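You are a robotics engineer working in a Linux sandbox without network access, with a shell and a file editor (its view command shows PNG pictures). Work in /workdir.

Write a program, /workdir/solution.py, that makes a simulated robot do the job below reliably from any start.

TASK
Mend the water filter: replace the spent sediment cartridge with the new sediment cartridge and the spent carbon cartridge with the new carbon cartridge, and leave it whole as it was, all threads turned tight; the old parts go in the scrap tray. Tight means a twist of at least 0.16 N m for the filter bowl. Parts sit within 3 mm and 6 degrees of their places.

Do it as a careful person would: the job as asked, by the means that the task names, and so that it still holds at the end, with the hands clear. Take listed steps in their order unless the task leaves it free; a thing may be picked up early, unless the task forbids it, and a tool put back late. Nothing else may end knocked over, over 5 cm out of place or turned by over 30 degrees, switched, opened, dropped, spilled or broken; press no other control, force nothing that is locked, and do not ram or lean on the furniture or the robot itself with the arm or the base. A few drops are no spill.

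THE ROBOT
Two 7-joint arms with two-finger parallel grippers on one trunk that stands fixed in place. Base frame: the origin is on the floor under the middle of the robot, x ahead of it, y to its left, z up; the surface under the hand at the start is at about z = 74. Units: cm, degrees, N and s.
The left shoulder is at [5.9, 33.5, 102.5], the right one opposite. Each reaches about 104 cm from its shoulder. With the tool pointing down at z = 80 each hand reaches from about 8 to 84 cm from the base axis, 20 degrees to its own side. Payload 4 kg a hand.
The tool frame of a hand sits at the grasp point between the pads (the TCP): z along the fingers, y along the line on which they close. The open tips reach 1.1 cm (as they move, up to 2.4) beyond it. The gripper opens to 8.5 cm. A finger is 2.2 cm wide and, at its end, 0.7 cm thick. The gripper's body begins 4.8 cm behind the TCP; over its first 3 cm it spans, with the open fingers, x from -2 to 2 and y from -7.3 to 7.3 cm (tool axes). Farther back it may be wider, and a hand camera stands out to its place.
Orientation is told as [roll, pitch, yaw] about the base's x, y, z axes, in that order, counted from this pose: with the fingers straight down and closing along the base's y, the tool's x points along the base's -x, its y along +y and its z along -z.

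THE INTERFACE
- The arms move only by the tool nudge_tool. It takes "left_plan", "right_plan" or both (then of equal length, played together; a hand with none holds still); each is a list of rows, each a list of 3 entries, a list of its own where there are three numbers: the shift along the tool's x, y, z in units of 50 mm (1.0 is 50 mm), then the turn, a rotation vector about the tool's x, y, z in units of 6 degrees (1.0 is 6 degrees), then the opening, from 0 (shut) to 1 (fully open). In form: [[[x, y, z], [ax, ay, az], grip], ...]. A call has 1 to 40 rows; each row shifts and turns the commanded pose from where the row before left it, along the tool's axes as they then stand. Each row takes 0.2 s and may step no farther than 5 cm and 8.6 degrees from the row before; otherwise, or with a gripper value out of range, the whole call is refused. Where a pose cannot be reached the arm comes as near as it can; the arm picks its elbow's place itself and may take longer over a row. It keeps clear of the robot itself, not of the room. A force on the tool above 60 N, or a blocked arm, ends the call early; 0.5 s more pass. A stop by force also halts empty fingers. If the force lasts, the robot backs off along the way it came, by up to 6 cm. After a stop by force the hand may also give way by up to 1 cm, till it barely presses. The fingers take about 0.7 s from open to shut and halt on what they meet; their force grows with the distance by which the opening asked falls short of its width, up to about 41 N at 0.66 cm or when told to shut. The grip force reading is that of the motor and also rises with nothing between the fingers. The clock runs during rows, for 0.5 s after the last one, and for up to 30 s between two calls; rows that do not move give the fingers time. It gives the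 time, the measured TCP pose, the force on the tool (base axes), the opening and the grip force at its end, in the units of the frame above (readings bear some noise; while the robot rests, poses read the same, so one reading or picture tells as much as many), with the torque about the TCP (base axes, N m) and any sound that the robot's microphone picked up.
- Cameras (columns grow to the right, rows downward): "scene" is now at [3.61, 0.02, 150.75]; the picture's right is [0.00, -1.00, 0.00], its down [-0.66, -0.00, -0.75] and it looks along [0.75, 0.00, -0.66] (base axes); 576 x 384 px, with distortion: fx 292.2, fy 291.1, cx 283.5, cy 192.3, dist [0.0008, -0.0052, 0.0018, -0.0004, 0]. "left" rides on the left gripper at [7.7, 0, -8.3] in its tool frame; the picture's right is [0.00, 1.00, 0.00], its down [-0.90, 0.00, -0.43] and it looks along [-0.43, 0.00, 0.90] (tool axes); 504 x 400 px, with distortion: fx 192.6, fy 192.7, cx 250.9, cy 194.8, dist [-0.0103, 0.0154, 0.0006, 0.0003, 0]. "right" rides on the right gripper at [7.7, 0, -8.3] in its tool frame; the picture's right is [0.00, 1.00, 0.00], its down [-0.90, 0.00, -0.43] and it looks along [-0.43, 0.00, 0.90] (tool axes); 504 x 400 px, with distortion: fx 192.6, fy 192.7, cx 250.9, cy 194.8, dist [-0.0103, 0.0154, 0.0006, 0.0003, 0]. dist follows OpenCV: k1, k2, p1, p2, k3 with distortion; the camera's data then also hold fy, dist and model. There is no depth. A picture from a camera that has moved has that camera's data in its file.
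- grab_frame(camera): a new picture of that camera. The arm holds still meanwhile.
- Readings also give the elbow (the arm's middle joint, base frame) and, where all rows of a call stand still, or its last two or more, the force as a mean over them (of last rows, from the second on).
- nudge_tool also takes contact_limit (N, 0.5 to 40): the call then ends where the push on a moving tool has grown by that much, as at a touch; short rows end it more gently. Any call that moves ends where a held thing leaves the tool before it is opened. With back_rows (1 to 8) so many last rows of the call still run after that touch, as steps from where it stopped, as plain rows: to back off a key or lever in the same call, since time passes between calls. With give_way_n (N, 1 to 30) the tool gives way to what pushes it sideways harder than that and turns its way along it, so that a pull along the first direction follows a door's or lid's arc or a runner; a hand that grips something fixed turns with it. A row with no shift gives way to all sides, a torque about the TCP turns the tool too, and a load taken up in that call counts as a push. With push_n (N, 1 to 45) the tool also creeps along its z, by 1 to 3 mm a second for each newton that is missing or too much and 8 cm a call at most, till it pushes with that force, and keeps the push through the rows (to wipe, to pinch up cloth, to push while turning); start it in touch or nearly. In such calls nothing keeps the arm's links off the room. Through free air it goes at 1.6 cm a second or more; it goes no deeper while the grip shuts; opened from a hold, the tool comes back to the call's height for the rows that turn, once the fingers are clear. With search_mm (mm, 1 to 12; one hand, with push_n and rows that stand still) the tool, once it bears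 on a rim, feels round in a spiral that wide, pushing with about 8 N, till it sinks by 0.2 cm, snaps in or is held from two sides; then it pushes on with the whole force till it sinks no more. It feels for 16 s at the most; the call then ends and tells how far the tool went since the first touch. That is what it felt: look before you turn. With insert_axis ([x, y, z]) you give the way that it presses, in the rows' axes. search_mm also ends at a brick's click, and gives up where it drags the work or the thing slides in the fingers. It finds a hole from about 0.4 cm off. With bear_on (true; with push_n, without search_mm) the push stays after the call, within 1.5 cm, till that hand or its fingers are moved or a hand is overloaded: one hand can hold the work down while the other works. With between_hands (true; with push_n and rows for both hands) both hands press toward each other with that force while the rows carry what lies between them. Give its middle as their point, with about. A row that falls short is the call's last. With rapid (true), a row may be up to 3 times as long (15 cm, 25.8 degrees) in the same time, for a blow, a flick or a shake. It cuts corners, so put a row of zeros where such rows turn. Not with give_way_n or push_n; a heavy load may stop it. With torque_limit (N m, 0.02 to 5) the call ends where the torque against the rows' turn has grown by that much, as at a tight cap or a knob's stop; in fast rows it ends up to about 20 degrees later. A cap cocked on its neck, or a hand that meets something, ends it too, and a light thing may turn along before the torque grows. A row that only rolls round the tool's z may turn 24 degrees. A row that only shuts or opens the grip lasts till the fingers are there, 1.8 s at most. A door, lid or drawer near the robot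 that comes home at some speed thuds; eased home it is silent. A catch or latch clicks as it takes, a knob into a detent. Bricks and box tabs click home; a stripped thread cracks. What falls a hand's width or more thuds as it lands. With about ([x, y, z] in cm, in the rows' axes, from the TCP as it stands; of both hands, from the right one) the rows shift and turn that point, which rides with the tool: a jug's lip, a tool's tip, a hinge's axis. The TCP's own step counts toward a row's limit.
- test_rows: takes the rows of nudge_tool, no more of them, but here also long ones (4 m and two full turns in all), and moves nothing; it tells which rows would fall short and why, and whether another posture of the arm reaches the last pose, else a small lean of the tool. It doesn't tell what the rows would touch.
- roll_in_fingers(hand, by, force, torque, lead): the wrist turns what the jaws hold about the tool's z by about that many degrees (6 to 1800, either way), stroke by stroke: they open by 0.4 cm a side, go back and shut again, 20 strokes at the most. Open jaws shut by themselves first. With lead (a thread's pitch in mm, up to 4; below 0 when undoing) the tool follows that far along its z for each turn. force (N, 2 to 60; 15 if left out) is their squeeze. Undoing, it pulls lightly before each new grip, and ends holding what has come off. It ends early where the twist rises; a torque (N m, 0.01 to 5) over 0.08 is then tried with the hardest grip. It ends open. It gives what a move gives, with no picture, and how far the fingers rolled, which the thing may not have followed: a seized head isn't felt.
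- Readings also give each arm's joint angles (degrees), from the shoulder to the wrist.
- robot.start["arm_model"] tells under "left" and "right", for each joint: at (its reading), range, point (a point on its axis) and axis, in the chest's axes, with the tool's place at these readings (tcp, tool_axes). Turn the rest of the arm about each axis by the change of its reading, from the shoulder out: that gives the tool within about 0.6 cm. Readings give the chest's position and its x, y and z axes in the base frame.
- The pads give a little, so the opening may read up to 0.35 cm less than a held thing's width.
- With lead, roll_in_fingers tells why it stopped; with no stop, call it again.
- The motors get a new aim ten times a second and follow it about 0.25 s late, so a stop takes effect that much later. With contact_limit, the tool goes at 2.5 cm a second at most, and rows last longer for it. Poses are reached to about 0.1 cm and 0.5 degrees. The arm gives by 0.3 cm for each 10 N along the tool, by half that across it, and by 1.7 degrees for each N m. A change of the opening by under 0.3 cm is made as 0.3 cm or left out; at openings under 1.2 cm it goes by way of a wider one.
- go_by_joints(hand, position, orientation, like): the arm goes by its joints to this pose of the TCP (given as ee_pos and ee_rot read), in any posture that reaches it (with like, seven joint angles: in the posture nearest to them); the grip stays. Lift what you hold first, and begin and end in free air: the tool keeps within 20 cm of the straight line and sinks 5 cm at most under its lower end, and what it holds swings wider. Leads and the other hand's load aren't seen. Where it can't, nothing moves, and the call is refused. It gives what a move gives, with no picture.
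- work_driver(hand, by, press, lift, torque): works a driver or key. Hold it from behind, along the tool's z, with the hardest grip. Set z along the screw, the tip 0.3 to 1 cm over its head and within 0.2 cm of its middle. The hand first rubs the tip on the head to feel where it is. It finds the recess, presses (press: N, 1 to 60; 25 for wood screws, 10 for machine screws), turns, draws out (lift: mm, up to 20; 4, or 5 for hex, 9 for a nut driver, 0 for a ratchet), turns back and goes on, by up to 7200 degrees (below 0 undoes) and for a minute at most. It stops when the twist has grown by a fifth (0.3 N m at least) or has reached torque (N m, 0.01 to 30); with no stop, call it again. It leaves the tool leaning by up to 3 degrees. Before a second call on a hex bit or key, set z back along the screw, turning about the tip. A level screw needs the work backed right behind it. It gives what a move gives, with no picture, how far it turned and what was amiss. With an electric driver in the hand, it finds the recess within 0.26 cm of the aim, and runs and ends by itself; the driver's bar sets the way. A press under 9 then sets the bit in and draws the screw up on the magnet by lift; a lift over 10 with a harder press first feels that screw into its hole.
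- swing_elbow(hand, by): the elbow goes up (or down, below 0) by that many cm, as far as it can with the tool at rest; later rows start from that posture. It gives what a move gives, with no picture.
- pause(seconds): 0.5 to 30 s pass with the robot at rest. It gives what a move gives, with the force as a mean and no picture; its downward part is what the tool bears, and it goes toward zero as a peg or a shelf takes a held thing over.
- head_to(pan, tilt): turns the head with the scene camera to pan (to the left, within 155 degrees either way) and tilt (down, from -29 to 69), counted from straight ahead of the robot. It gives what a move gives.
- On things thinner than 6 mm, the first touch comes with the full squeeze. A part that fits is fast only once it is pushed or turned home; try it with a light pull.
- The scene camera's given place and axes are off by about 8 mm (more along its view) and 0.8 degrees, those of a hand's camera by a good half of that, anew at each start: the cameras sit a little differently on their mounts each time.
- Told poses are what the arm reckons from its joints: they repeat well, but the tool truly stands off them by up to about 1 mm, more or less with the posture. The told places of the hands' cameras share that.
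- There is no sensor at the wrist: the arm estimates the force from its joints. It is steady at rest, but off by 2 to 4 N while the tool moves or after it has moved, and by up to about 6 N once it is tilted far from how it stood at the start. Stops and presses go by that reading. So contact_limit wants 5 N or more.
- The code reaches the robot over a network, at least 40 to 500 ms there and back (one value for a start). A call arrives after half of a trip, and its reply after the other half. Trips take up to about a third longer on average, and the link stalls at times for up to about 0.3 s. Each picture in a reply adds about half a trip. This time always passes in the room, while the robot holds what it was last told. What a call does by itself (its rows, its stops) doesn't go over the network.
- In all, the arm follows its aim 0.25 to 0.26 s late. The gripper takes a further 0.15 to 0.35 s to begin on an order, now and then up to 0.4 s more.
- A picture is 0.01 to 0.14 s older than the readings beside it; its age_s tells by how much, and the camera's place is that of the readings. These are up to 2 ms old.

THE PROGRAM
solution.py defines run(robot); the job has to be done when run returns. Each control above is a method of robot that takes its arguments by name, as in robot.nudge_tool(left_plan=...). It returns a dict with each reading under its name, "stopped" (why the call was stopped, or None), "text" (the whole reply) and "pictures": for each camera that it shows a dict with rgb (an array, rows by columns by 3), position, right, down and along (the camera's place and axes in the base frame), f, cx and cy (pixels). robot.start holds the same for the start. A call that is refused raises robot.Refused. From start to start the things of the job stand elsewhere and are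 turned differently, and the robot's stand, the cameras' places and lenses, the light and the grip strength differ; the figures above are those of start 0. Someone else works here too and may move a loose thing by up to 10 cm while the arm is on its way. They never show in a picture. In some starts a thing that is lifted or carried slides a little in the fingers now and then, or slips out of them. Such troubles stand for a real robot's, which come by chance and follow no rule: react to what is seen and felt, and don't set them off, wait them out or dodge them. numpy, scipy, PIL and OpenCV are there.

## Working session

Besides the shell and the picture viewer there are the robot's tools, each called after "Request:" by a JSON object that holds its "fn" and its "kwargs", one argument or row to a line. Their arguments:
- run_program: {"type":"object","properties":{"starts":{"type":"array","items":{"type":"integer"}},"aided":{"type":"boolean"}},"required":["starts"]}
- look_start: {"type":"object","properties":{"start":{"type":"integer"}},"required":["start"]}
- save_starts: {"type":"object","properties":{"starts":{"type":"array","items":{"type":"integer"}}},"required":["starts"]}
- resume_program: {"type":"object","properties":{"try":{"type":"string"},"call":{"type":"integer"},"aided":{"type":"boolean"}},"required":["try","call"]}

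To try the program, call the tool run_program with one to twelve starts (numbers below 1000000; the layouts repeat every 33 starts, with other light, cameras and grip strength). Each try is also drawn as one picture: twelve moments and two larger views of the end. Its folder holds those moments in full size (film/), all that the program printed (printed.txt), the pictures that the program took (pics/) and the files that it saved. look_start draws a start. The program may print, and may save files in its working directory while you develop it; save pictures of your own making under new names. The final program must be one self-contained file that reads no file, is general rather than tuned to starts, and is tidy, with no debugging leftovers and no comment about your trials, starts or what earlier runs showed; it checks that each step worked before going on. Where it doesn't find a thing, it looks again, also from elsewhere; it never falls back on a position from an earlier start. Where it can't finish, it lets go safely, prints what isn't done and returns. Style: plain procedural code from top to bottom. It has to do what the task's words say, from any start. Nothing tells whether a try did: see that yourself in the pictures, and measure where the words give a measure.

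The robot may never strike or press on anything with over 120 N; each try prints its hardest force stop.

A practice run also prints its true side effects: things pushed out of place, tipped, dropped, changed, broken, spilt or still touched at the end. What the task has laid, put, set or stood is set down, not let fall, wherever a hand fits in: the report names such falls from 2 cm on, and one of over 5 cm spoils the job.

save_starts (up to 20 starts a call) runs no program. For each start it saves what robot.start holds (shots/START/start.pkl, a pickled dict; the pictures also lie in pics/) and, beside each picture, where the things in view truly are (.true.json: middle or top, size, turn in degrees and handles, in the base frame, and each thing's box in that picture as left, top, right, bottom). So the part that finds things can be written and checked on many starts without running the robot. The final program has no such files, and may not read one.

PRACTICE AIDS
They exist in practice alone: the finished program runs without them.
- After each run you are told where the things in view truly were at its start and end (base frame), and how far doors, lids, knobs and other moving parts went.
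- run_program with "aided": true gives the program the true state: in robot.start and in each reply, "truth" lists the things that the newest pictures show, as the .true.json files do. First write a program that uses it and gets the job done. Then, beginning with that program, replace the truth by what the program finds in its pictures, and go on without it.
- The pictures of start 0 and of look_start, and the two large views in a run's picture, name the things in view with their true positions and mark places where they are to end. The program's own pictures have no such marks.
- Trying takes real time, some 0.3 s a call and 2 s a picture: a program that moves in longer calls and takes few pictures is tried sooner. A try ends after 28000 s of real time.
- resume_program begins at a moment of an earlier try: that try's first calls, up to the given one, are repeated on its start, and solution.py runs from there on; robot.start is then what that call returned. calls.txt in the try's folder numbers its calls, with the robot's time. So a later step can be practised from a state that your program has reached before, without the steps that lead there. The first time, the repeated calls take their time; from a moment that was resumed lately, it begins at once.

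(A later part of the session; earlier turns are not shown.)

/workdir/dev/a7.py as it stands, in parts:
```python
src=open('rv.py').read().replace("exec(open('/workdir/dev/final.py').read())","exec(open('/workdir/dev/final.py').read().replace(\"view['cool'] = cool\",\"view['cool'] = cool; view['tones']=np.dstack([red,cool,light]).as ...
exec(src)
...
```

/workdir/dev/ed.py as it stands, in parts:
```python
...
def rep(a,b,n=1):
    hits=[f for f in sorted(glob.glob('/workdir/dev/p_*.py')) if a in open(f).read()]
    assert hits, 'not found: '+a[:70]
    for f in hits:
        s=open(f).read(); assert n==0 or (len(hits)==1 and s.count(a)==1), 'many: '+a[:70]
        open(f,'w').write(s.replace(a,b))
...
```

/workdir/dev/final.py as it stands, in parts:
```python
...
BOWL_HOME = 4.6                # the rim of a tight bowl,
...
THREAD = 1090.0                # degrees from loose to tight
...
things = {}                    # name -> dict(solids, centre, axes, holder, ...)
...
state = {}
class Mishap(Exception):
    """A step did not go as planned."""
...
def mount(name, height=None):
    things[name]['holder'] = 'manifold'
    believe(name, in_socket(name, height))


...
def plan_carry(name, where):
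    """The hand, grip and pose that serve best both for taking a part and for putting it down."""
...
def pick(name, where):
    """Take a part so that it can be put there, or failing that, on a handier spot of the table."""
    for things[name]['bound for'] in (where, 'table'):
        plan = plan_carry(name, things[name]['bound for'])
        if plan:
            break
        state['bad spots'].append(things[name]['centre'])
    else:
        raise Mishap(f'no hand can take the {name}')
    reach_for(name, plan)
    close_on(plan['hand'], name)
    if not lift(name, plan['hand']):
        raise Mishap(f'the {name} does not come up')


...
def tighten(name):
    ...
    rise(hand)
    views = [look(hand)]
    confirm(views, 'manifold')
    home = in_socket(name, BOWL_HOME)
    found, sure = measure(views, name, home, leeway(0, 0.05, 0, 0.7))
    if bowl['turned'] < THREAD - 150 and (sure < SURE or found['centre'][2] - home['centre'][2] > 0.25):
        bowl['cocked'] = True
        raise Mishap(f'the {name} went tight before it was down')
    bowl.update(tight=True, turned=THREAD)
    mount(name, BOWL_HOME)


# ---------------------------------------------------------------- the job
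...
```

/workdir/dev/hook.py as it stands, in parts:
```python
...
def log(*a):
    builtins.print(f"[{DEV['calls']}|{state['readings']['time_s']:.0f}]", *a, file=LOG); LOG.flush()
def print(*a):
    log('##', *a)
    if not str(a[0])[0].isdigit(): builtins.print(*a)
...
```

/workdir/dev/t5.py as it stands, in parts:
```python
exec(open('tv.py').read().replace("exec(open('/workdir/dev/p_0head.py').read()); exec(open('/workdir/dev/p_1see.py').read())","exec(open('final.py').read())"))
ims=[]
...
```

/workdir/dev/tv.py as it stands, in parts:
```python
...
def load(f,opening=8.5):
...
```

View /workdir/runs/023_start44/film.png

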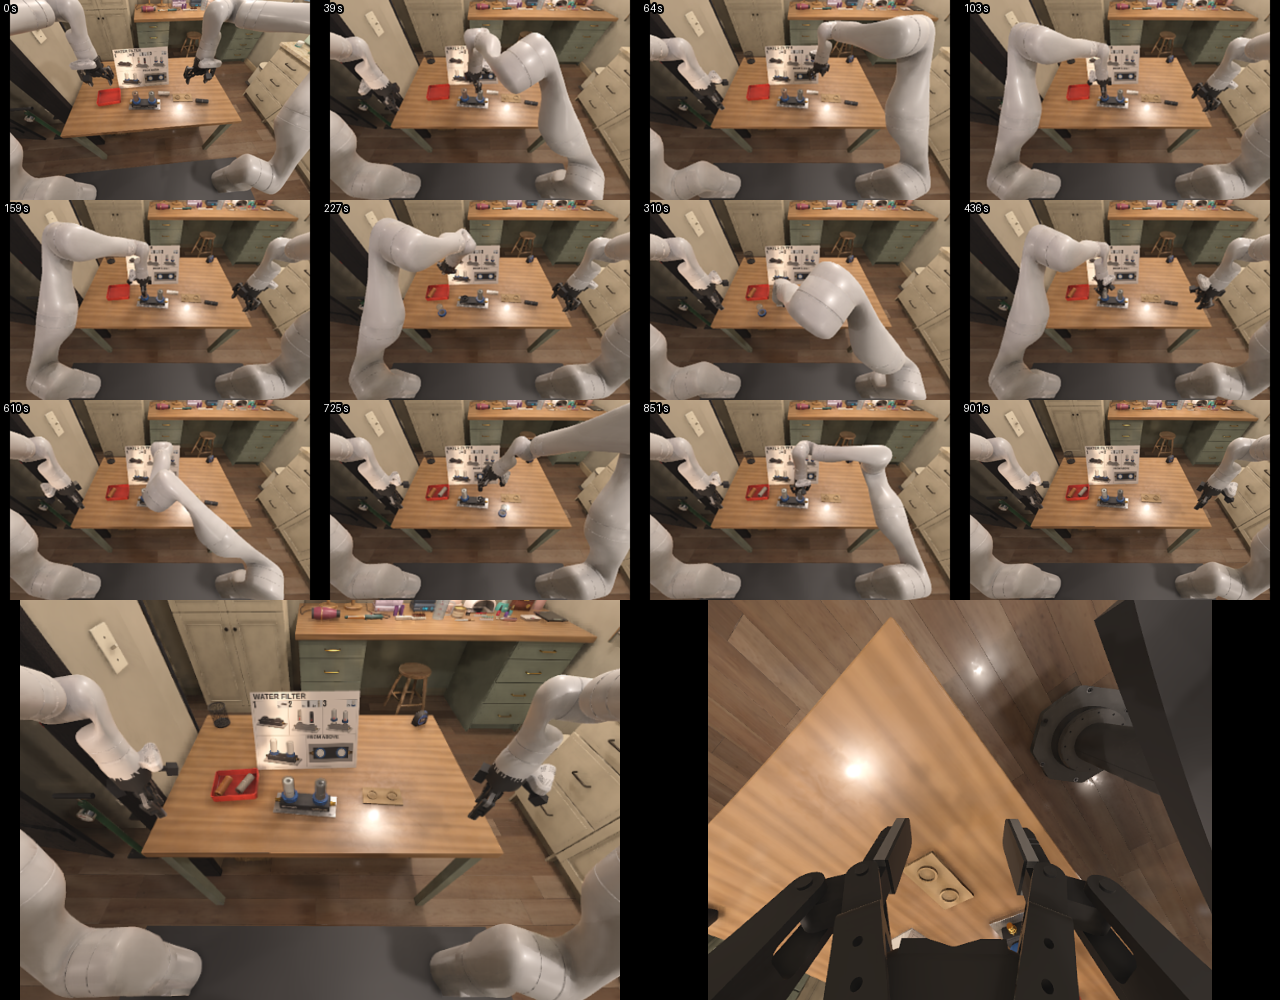

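```bash
cd /workdir/dev; for s in 36 44 48; do echo == $s; tail -12 ../runs/023_start$s/log.txt | cut -c1-170; done
```

```text
== 36
[520|988]    stop: the torque grew by the a [58.74, -10.01, 85.15] F [0.1, 0.1, 1.0] Tz 0.0 w 4.28 18
[526|994]    borne 0.53 [1090, 1082]
[528|996]    v72 r manifold 0.97 n108 d[-0.    0.03  0.  ] err [0.01 0.06 0.  ] tilt 0/0
[528|996]    v72 r carbon bowl 0.90 n82 d[0.   0.   0.07] err [-0.03 -0.02 -3.15] tilt 0/0
[528|996] ## 996 s: look the work over
[529|998]    SWING right [35.5, -28.51, 132.11] [32.3, -22.29, 133.51]
[532|1001]    v73 s leaflet 0.95 n112 d[ 0.03 -0.02  0.  ] 
[532|1001]    v73 s SEARCH leaflet 0.96 [ 90.92 -10.    87.2 ] 
[532|1001]    v73 s manifold 0.81 n158 d[-0.06 -0.07  0.  ] err [-0.05 -0.02  0.  ] tilt 0/0
[532|1001]    v73 s tray 0.96 n80 d[-0.05  0.23  0.  ] err [-0.03  0.16  0.  ] tilt 0/None
[532|1001]    v73 s spent sediment 0.94 n49 d[0.07 0.2  0.  ] err [0.07 0.08 0.1 ] tilt 90/90
[532|1001]    v73 s spent carbon 0.94 n47 d[-0.24  0.12  0.  ] err [-0.29 -0.01  0.12] tilt 90/90
== 44
[519|888]    borne 0.42 [1090, 1085]
[521|892]    stop: the torque grew by the a [57.03, -1.46, 85.35] F [0.6, -0.7, 1.7] Tz -0.04 w 4.28 12
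[525|896]    borne 0.62 [1090, 1085]
[527|897]    v74 r manifold 0.93 n108 d[-0.01 -0.03  0.  ] err [ 0.02 -0.03  0.  ] tilt 0/0
[527|897]    v74 r carbon bowl 0.89 n82 d[0.04 0.01 0.01] err [ 0.06  0.11 -3.31] tilt 0/2
[527|897] ## 897 s: look the work over
[530|901]    v75 s leaflet 0.89 n112 d[ 0.02 -0.    0.  ] 
[530|901]    v75 s SEARCH leaflet 0.90 [84.72  3.99 87.2 ] 
[530|901]    v75 s manifold 0.80 n155 d[-0.08  0.03  0.  ] err [-0.06  0.    0.  ] tilt 0/0
[530|901]    v75 s tray 0.84 n80 d[ 0.43 -0.02  0.  ] err [ 0.5  -0.02  0.  ] tilt 0/None
[530|901]    v75 s spent sediment 0.65 n46 d[0.01 0.13 0.  ] err [0.01 0.16 0.09] tilt 90/90
[530|901]    v75 s spent carbon 0.88 n54 d[-0.09  0.25  0.  ] err [-0.09  0.24  0.09] tilt 90/90
== 48
[593|1040]    stop:  [54.56, 2.99, 85.16] F [-0.9, -1.5, -0.7] Tz 0.3 w 4.25 40
[599|1047]    stop: the torque grew by the a [54.58, 3.0, 85.14] F [-1.9, -1.5, -1.3] Tz 0.02 w 4.15 18
[604|1053]    borne 0.76 [1090, 1095]
[606|1054]    v87 l manifold 0.91 n124 d[ 0.   -0.01  0.  ] err [-0.06 -0.    0.  ] tilt 0/0
[606|1054]    v87 l carbon bowl 0.73 n82 d[ 0.01  0.03 -0.22] err [ 0.07  0.1  -0.04] tilt 0/0
[606|1054] ## 1054 s: look the work over
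[609|1057]    v88 s leaflet 0.82 n112 d[ 0.1  -0.04  0.  ] 
[609|1057]    v88 s SEARCH leaflet 0.81 [80.72  0.61 87.2 ] 
[609|1057]    v88 s manifold 0.86 n159 d[ 0.12 -0.03  0.  ] err [ 0.06 -0.03  0.  ] tilt 0/0
[609|1057]    v88 s tray 0.89 n80 d[0.57 0.43 0.  ] err [0.52 0.03 0.  ] tilt 0/None
[609|1057]    v88 s spent sediment 0.75 n57 d[0.42 0.49 0.  ] err [0.48 0.26 0.  ] tilt 90/90
[609|1057]    v88 s spent carbon 0.84 n49 d[ 0.31 -0.06  0.  ] err [0.29 0.11 0.  ] tilt 90/90
```

```bash
cd /workdir/dev; awk '/take the new carbon/{f=1} f' ../runs/023_start48/log.txt | grep -v 'SWING\|test:' | cut -c1-190
```

```text
[418|728] ## 728 s: take the new carbon cartridge
[418|728]    plan right c0.0 slant-0 lean0 y0 o5.4 r14 [ 60.65 -28.14  81.49] post[56. 52. 28.  0. 46.]
[423|733]    v67 r new carbon 1.00 n57 d[-0.04  0.01  0.  ] err [ 0.01 -0.03  0.09] tilt 0/0
[426|738]    v68 r new carbon 1.00 n57 d[ 0.   -0.02  0.  ] err [ 0.01 -0.05  0.09] tilt 0/0
[427|741]    at [-0.05  0.01 -0.05] [19.6, 47.6, 26.1, 82.9, -23.2, 55.2, -10.0]
[430|747] ## 747 s: put the new carbon down (socket)
[431|747]    v69 HAND 1.00 was [0.05 0.   2.09] 0 now [ 0.04 -0.04  2.08] -0 true [-0.04 -0.09  2.26] 0
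[434|751]    v70 HAND 0.88 was [ 0.04 -0.04  2.08] -0 now [ 0.04 -0.    2.05] -0 true [-0.06 -0.07  2.15] 1
[434|751]    v70 r manifold 0.94 n131 d[ 0.08 -0.03  0.  ] err [ 0.13 -0.07  0.  ] tilt 0/0
[436|753]    drop right c0.3 slant-0 lean0 y-0 o4.1 r11 [54.87  2.9  84.95] post[62. 65. 14.  0. 51.] [-12.1, 80.1, -6.3]
[438|757]    v71 HAND 0.68 was [ 0.04 -0.    2.05] -0 now [0.05 0.01 2.14] 0 true [ 0.05 -0.03  2.2 ] -1
[438|757]    v71 r manifold 0.90 n115 d[ 0.02 -0.01  0.  ] err [ 0.15 -0.09  0.  ] tilt 0/0
[440|762]    feel short 0.06
[443|765]    v72 r new carbon 0.85 n40 d[-0.01  0.05  0.04] err [ 0.03 -0.04  0.04] tilt 0/0
[443|765]    v72 r new carbon 0.85 n39 d[ 0.07  0.08 -1.61] err [ 0.1  -0.01  0.19] tilt 1/0
[443|765] ## 765 s: take the carbon bowl
[443|765]    plan left c0.3 slant-0 lean0 y0 o6.7 r15 [ 44.03 -11.07  80.5 ] post[59. 56. 93.  0. 51.]
[450|776]    v73 l carbon bowl 0.94 n82 d[-0.03 -0.01  0.  ] err [ 0.    0.02 -0.02] tilt 0/0
[453|782]    v74 l carbon bowl 0.77 n82 d[0.02 0.01 0.  ] err [ 0.02  0.04 -0.02] tilt 0/0
[455|786]    at [ 0.   -0.02  0.02] [45.9, 50.6, -6.2, 74.3, 6.0, 55.4, 89.6]
[458|792] ## 792 s: put the carbon bowl down (socket)
[459|792]    v75 HAND 0.74 was [0.02 0.   6.53] 0 now [-0.09 -0.01  6.7 ] -1 true [ 0.07 -0.03  6.53] 0
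[462|796]    v76 HAND 0.74 was [-0.09 -0.01  6.7 ] -1 now [-0.11 -0.    6.71] -1 true [0.01 0.01 6.55] 0
[462|796]    v76 l manifold 0.85 n98 d[-0.13  0.06  0.  ] err [ 0.02 -0.03  0.  ] tilt 0/0
[463|797]    drop left c0.0 slant-1 lean1 y-0 o5.3 r10 [54.82  3.01 86.21] post[59. 62. 89. -1. 45.] [0.4, 74.7, 88.7]
[465|801]    v77 HAND 0.94 was [-0.11 -0.    6.71] -1 now [0.06 0.03 6.2 ] 0 true [-0.04  0.02  6.48] -0
[465|801]    v77 l manifold 0.79 n84 d[-0.03  0.01  0.  ] err [-0.01 -0.02  0.  ] tilt 0/0
[465|801] ## INJECT carbon bowl [54.7   2.85 82.5 ]
[470|810]    stop: the force on the tool ch [54.82, 2.99, 87.0] F [-1.2, -2.3, -5.0] Tz 0.07 w 4.15 14
[472|813]    stop: the force on the tool ch [54.84, 2.99, 86.99] F [-0.9, -2.2, -0.6] Tz 0.08 w 4.15 14
[472|813]    feel short 1.29
[474|814]    v78 HAND 0.67 was [0.06 0.03 6.2 ] 0 now [ 0.22 -0.01  6.92] 2 true [ 0.17 -0.03  7.51] 1
[474|814]    v78 l manifold 0.79 n84 d[-0.15  0.02  0.  ] err [-0.02 -0.01  0.  ] tilt 0/0
[478|821]    stop: the force on the tool ch [54.99, 3.32, 87.1] F [-3.0, -3.3, -1.0] Tz -0.04 w 4.15 14
[480|824]    stop: the force on the tool ch [54.98, 3.39, 87.11] F [-3.1, -2.5, -0.9] Tz -0.02 w 4.15 14
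[480|824]    feel short 0.69
[483|827]    v79 l carbon bowl 0.80 n81 d[-0.22 -0.04 -1.07] err [0.08 0.08 0.01] tilt 1/0
[483|827]    v79 l carbon bowl 0.81 n81 d[-0.21 -0.04 -0.15] err [ 0.1   0.1  -0.07] tilt 1/0
[483|827]    v79 l carbon bowl 0.83 n81 d[-0.24 -0.05 -2.  ] err [0.06 0.05 0.08] tilt 0/0
[483|827] ## 827 s: unscrew the carbon bowl
[483|827]    plan left c0.0 slant-0 lean0 y0 o6.4 r11 [54.82  2.97 85.  ] post[59. 60. 88. -0. 46.]
[486|829]    v80 l manifold 0.88 n152 d[-0.21  0.03  0.  ] err [-0.08  0.01  0.  ] tilt 0/0
[491|834]    v81 l manifold 0.85 n130 d[-0.01 -0.04  0.  ] err [-0.09 -0.03  0.  ] tilt 0/0
[492|838]    at [-0.    0.01  0.06] [30.5, 45.7, -2.3, 74.8, 2.1, 59.8, 86.8]
[500|853]    borne 0.03 [1090, 810]
[508|871]    borne 0.03 [1090, 550]
[516|890]    borne 0.02 [1090, 270]
[524|909]    borne -0.01 [1090, -10]
[531|922]    stop: the force on the tool ch [54.58, 2.98, 86.82] F [-0.2, -2.2, -1.8] Tz 0.01 w 4.25 3
[533|924]    stop: the force on the tool ch [54.55, 2.96, 86.84] F [-0.1, -2.0, -1.7] Tz -0.02 w 4.25 3
[533|924]    feel short 1.37
[539|930]    borne 0.01 [1090, 190]
[544|937] ##     the fingers missed the carbon bowl
[550|946]    v82 s leaflet 0.81 n112 d[ 0.08 -0.01  0.  ] 
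[550|946]    v82 s SEARCH leaflet 0.86 [80.66  0.6  87.2 ] 
[550|946]    v82 s manifold 0.86 n125 d[0.15 0.02 0.  ] err [ 0.06 -0.01  0.  ] tilt 0/0
[550|946]    v82 s tray 0.84 n80 d[0.55 0.43 0.  ] err [0.5  0.03 0.  ] tilt 0/None
[550|946]    v82 s spent sediment 0.75 n57 d[0.43 0.47 0.  ] err [0.49 0.25 0.  ] tilt 90/90
[550|946]    v82 s spent carbon 0.76 n50 d[ 0.33 -0.07  0.  ] err [0.3 0.1 0. ] tilt 90/90
[550|946]    v82 s carbon bowl 0.82 n82 d[ 0.38 -0.02  0.  ] err [0.41 0.03 0.83] tilt 0/0
[550|946]    v82 s SEARCH carbon bowl 0.19 [ 50.01 -10.06  74.01] err [ -4.49 -12.96  -4.41] tilt 0/0
[550|946] ## 946 s: look at the carbon bowl
[557|956]    v84 l manifold 0.93 n234 d[0.04 0.03 0.  ] err [-0.05  0.    0.  ] tilt 0/0
[557|956]    v84 l carbon bowl 0.84 n166 d[ 0.02  0.03 -0.04] err [0.05 0.07 1.04] tilt 1/0
[557|956]    v84 l carbon bowl 0.83 n166 d[0.02 0.03 0.93] err [0.05 0.07 1.01] tilt 1/0
[557|956]    v84 l carbon bowl 0.83 n166 d[ 0.02  0.03 -1.02] err [0.06 0.07 1.06] tilt 1/0
[557|956] ## 956 s: tighten the carbon bowl
[557|956]    plan left c0.0 slant-0 lean0 y0 o6.4 r10 [54.57  2.98 86.  ] post[ 59.  61. -55.   0.  45.]
[560|958]    v85 l manifold 0.97 n150 d[-0.    0.02  0.  ] err [-0.06  0.03  0.  ] tilt 0/0
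[562|961]    v86 l manifold 0.93 n151 d[-0.01 -0.01  0.  ] err [-0.07  0.01  0.  ] tilt 0/0
[563|964]    at [0.04 0.01 0.05] [43.6, 46.1, 22.9, 74.6, -18.1, 63.1, -41.2]
[568|976]    stop:  [54.55, 2.97, 85.76] F [-1.3, -1.5, -0.2] Tz -0.03 w 4.28 35
[571|980]    borne -0.01 [1090, 279]
[576|995]    stop:  [54.56, 2.97, 85.56] F [-0.9, -2.8, -0.7] Tz -0.08 w 4.25 34
[579|999]    borne -0.04 [1090, 546]
[584|1013]    stop:  [54.57, 2.98, 85.3] F [-0.6, -2.1, -1.1] Tz 0.07 w 4.15 35
[587|1017]    borne -0.01 [1090, 821]
[592|1030]    stop:  [54.56, 2.99, 85.19] F [-0.3, -1.6, -1.1] Tz 0.06 w 4.25 28
[593|1040]    stop:  [54.56, 2.99, 85.16] F [-0.9, -1.5, -0.7] Tz 0.3 w 4.25 40
[599|1047]    stop: the torque grew by the a [54.58, 3.0, 85.14] F [-1.9, -1.5, -1.3] Tz 0.02 w 4.15 18
[604|1053]    borne 0.76 [1090, 1095]
[606|1054]    v87 l manifold 0.91 n124 d[ 0.   -0.01  0.  ] err [-0.06 -0.    0.  ] tilt 0/0
[606|1054]    v87 l carbon bowl 0.73 n82 d[ 0.01  0.03 -0.22] err [ 0.07  0.1  -0.04] tilt 0/0
[606|1054] ## 1054 s: look the work over
[609|1057]    v88 s leaflet 0.82 n112 d[ 0.1  -0.04  0.  ] 
[609|1057]    v88 s SEARCH leaflet 0.81 [80.72  0.61 87.2 ] 
[609|1057]    v88 s manifold 0.86 n159 d[ 0.12 -0.03  0.  ] err [ 0.06 -0.03  0.  ] tilt 0/0
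[609|1057]    v88 s tray 0.89 n80 d[0.57 0.43 0.  ] err [0.52 0.03 0.  ] tilt 0/None
[609|1057]    v88 s spent sediment 0.75 n57 d[0.42 0.49 0.  ] err [0.48 0.26 0.  ] tilt 90/90
[609|1057]    v88 s spent carbon 0.84 n49 d[ 0.31 -0.06  0.  ] err [0.29 0.11 0.  ] tilt 90/90
```

View /workdir/runs/023_start48/v087.jpg

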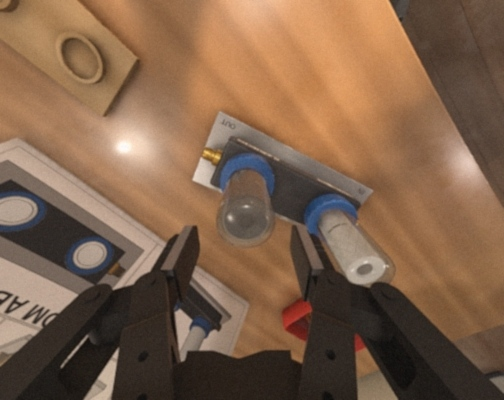

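```bash
cd /workdir/dev; python3 - <<'E'
import pickle
for n in range(76,89):
    t=pickle.load(open(f'/workdir/runs/023_start48/v{n:03d}.pkl','rb'))['truth']
    print(n,len(t),[(x['centre'],x.get('tilt'),x.get('yaw')) for x in t if x['name']=='filter bowl'])
E
sed -n '538,546p' ../runs/023_start48/calls.txt | cut -c1-250
```

```text
76 11 [([51.3, 13.4, 83.5], 0, 70.0), ([54.9, 2.9, 94.1], 1, 76.0)]
77 11 [([51.3, 13.4, 83.5], 0, 70.0), ([54.8, 3.0, 87.1], 1, 75.0)]
78 11 [([51.2, 13.4, 83.5], 0, 70.0), ([54.9, 3.0, 85.7], 1, 75.0)]
79 11 [([51.2, 13.4, 83.5], 0, 70.0), ([54.5, 2.9, 83.3], 0, 78.0)]
80 11 [([51.2, 13.4, 83.5], 0, 70.0), ([54.5, 2.9, 83.3], 0, 78.0)]
81 11 [([51.2, 13.4, 83.5], 0, 70.0), ([54.5, 2.9, 83.3], 0, 78.0)]
82 11 [([51.2, 13.4, 83.5], 0, 70.0), ([54.5, 2.9, 83.3], 0, 78.0)]
83 11 [([51.2, 13.4, 83.5], 0, 70.0), ([54.5, 2.9, 83.3], 0, 78.0)]
84 11 [([51.2, 13.4, 83.5], 0, 70.0), ([54.5, 2.9, 83.3], 0, 78.0)]
85 11 [([51.2, 13.4, 83.5], 0, 70.0), ([54.5, 2.9, 83.3], 0, 78.0)]
86 11 [([51.2, 13.4, 83.5], 0, 70.0), ([54.5, 2.9, 83.3], 0, 78.0)]
87 11 [([51.2, 13.4, 83.5], 0, 70.0), ([54.5, 2.9, 83.3], 0, 78.0)]
88 11 [([51.2, 13.4, 83.5], 0, 70.0), ([54.5, 2.9, 83.3], 0, 78.0)]
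538 925.4 s nudge_tool
539 926.2 s nudge_tool
540 927.3 s pause
541 929.1 s nudge_tool
542 930.3 s pause
543 933.1 s swing_elbow
544 933.2 s test_rows
545 935.0 s nudge_tool
546 935.2 s test_rows
```

```bash
cd /workdir/dev; python3 - <<'E'
import glob,re
for d in sorted(glob.glob('/workdir/runs/0[12]*_start*')):
    try: L=open(d+'/log.txt').read().split('\n')
    except: continue
    last_at=None; inj=-99
    for l in L:
        m=re.match(r'\[(\d+)\|(\d+)\]',l)
        if not m: continue
        c,t=map(int,m.groups())
        if '    at [' in l: last_at=(c,t)
        if 'INJECT' in l: inj=c
        if '## ' in l and ' s: ' in l: step=l.split(' s: ')[1]
        if 'slipped' in l and c-inj>3: print(d.split('/')[-1],step,'| calls',c-last_at[0],'dt',t-last_at[1])
E
```

```text
018_start26 put the sediment bowl down (socket) | calls 6 dt 9
018_start4 put the sediment bowl down (table) | calls 44 dt 90
021_start22 take the spent sediment cartridge | calls 3 dt 6
021_start26 take the carbon bowl | calls 3 dt 5
022_start17 put the carbon bowl down (table) | calls 43 dt 98
022_start3 put the carbon bowl down (table) | calls 45 dt 106
022_start30 take the sediment bowl | calls 3 dt 5
023_start38 take the new sediment cartridge | calls 3 dt 4
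023_start38 put the carbon bowl down (socket) | calls 6 dt 8
023_start51 unscrew the sediment bowl | calls 56 dt 113
023_start51 put the new carbon down (socket) | calls 7 dt 11
023_start60 unscrew the sediment bowl | calls 40 dt 94
023_start60 put the new sediment down (socket) | calls 6 dt 10
```

```bash
cd /workdir/dev; python3 - <<'E'
import sys; sys.path.insert(0,'/workdir/dev')
from ed import *
rep("""    for things[name]['bound for'] in (where, 'table'):
        plan = plan_carry(name, things[name]['bound for'])
        if plan:
            break
        state['bad spots'].append(things[name]['centre'])
    else:
        raise Mishap(f'no hand can take the {name}')
""","""    for goal in (where, 'table'):
        plan = plan_carry(name, goal)
        if plan:
            break
        state['bad spots'].append(things[name]['centre'])
    else:
        raise Mishap(f'no hand can take the {name}')
    things[name]['bound for'] = goal
""")
rep("""    bowl.update(tight=True, turned=THREAD)
    mount(name, BOWL_HOME)
""","""    bowl.update(tight=True, turned=THREAD)
    mount(name, BOWL_HOME)
    print(f'    it bears a twist of {twists[-1]:.2f} N m')
""")
E
cat > build.sh <<'E'
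cd /workdir/dev
python3 - <<'P'
parts = [open(f).read().strip('\n') for f in ('p_0head.py', 'p_1see.py', 'p_2arm.py', 'p_3plan.py', 'p_4job.py')]
import re
open('final.py', 'w').write(re.sub(r'\n{4,}', '\n\n\n', '\n\n\n'.join(parts)) + '\n')
P
cat final.py "$@" > ../solution.py; wc -l final.py
E
sh build.sh; python3 -m pyflakes ../solution.py; python3 - <<'E'
import re,ast
s=open('/workdir/solution.py').read(); t=ast.parse(s)
names=[n.name for n in t.body if isinstance(n,(ast.FunctionDef,ast.ClassDef))]+[x.id for n in t.body if isinstance(n,ast.Assign) for tg in n.targets for x in ast.walk(tg) if isinstance(x,ast.Name)]
print([n for n in names if len(re.findall(r'\b'+n+r'\b',s))<2]); print(max(map(len,s.split('\n'))))
E
grep -n 'open(\|truth\|pickle' ../solution.py
```

```text
1584 final.py
['run']
148
python3.13: No module named pyflakes
```

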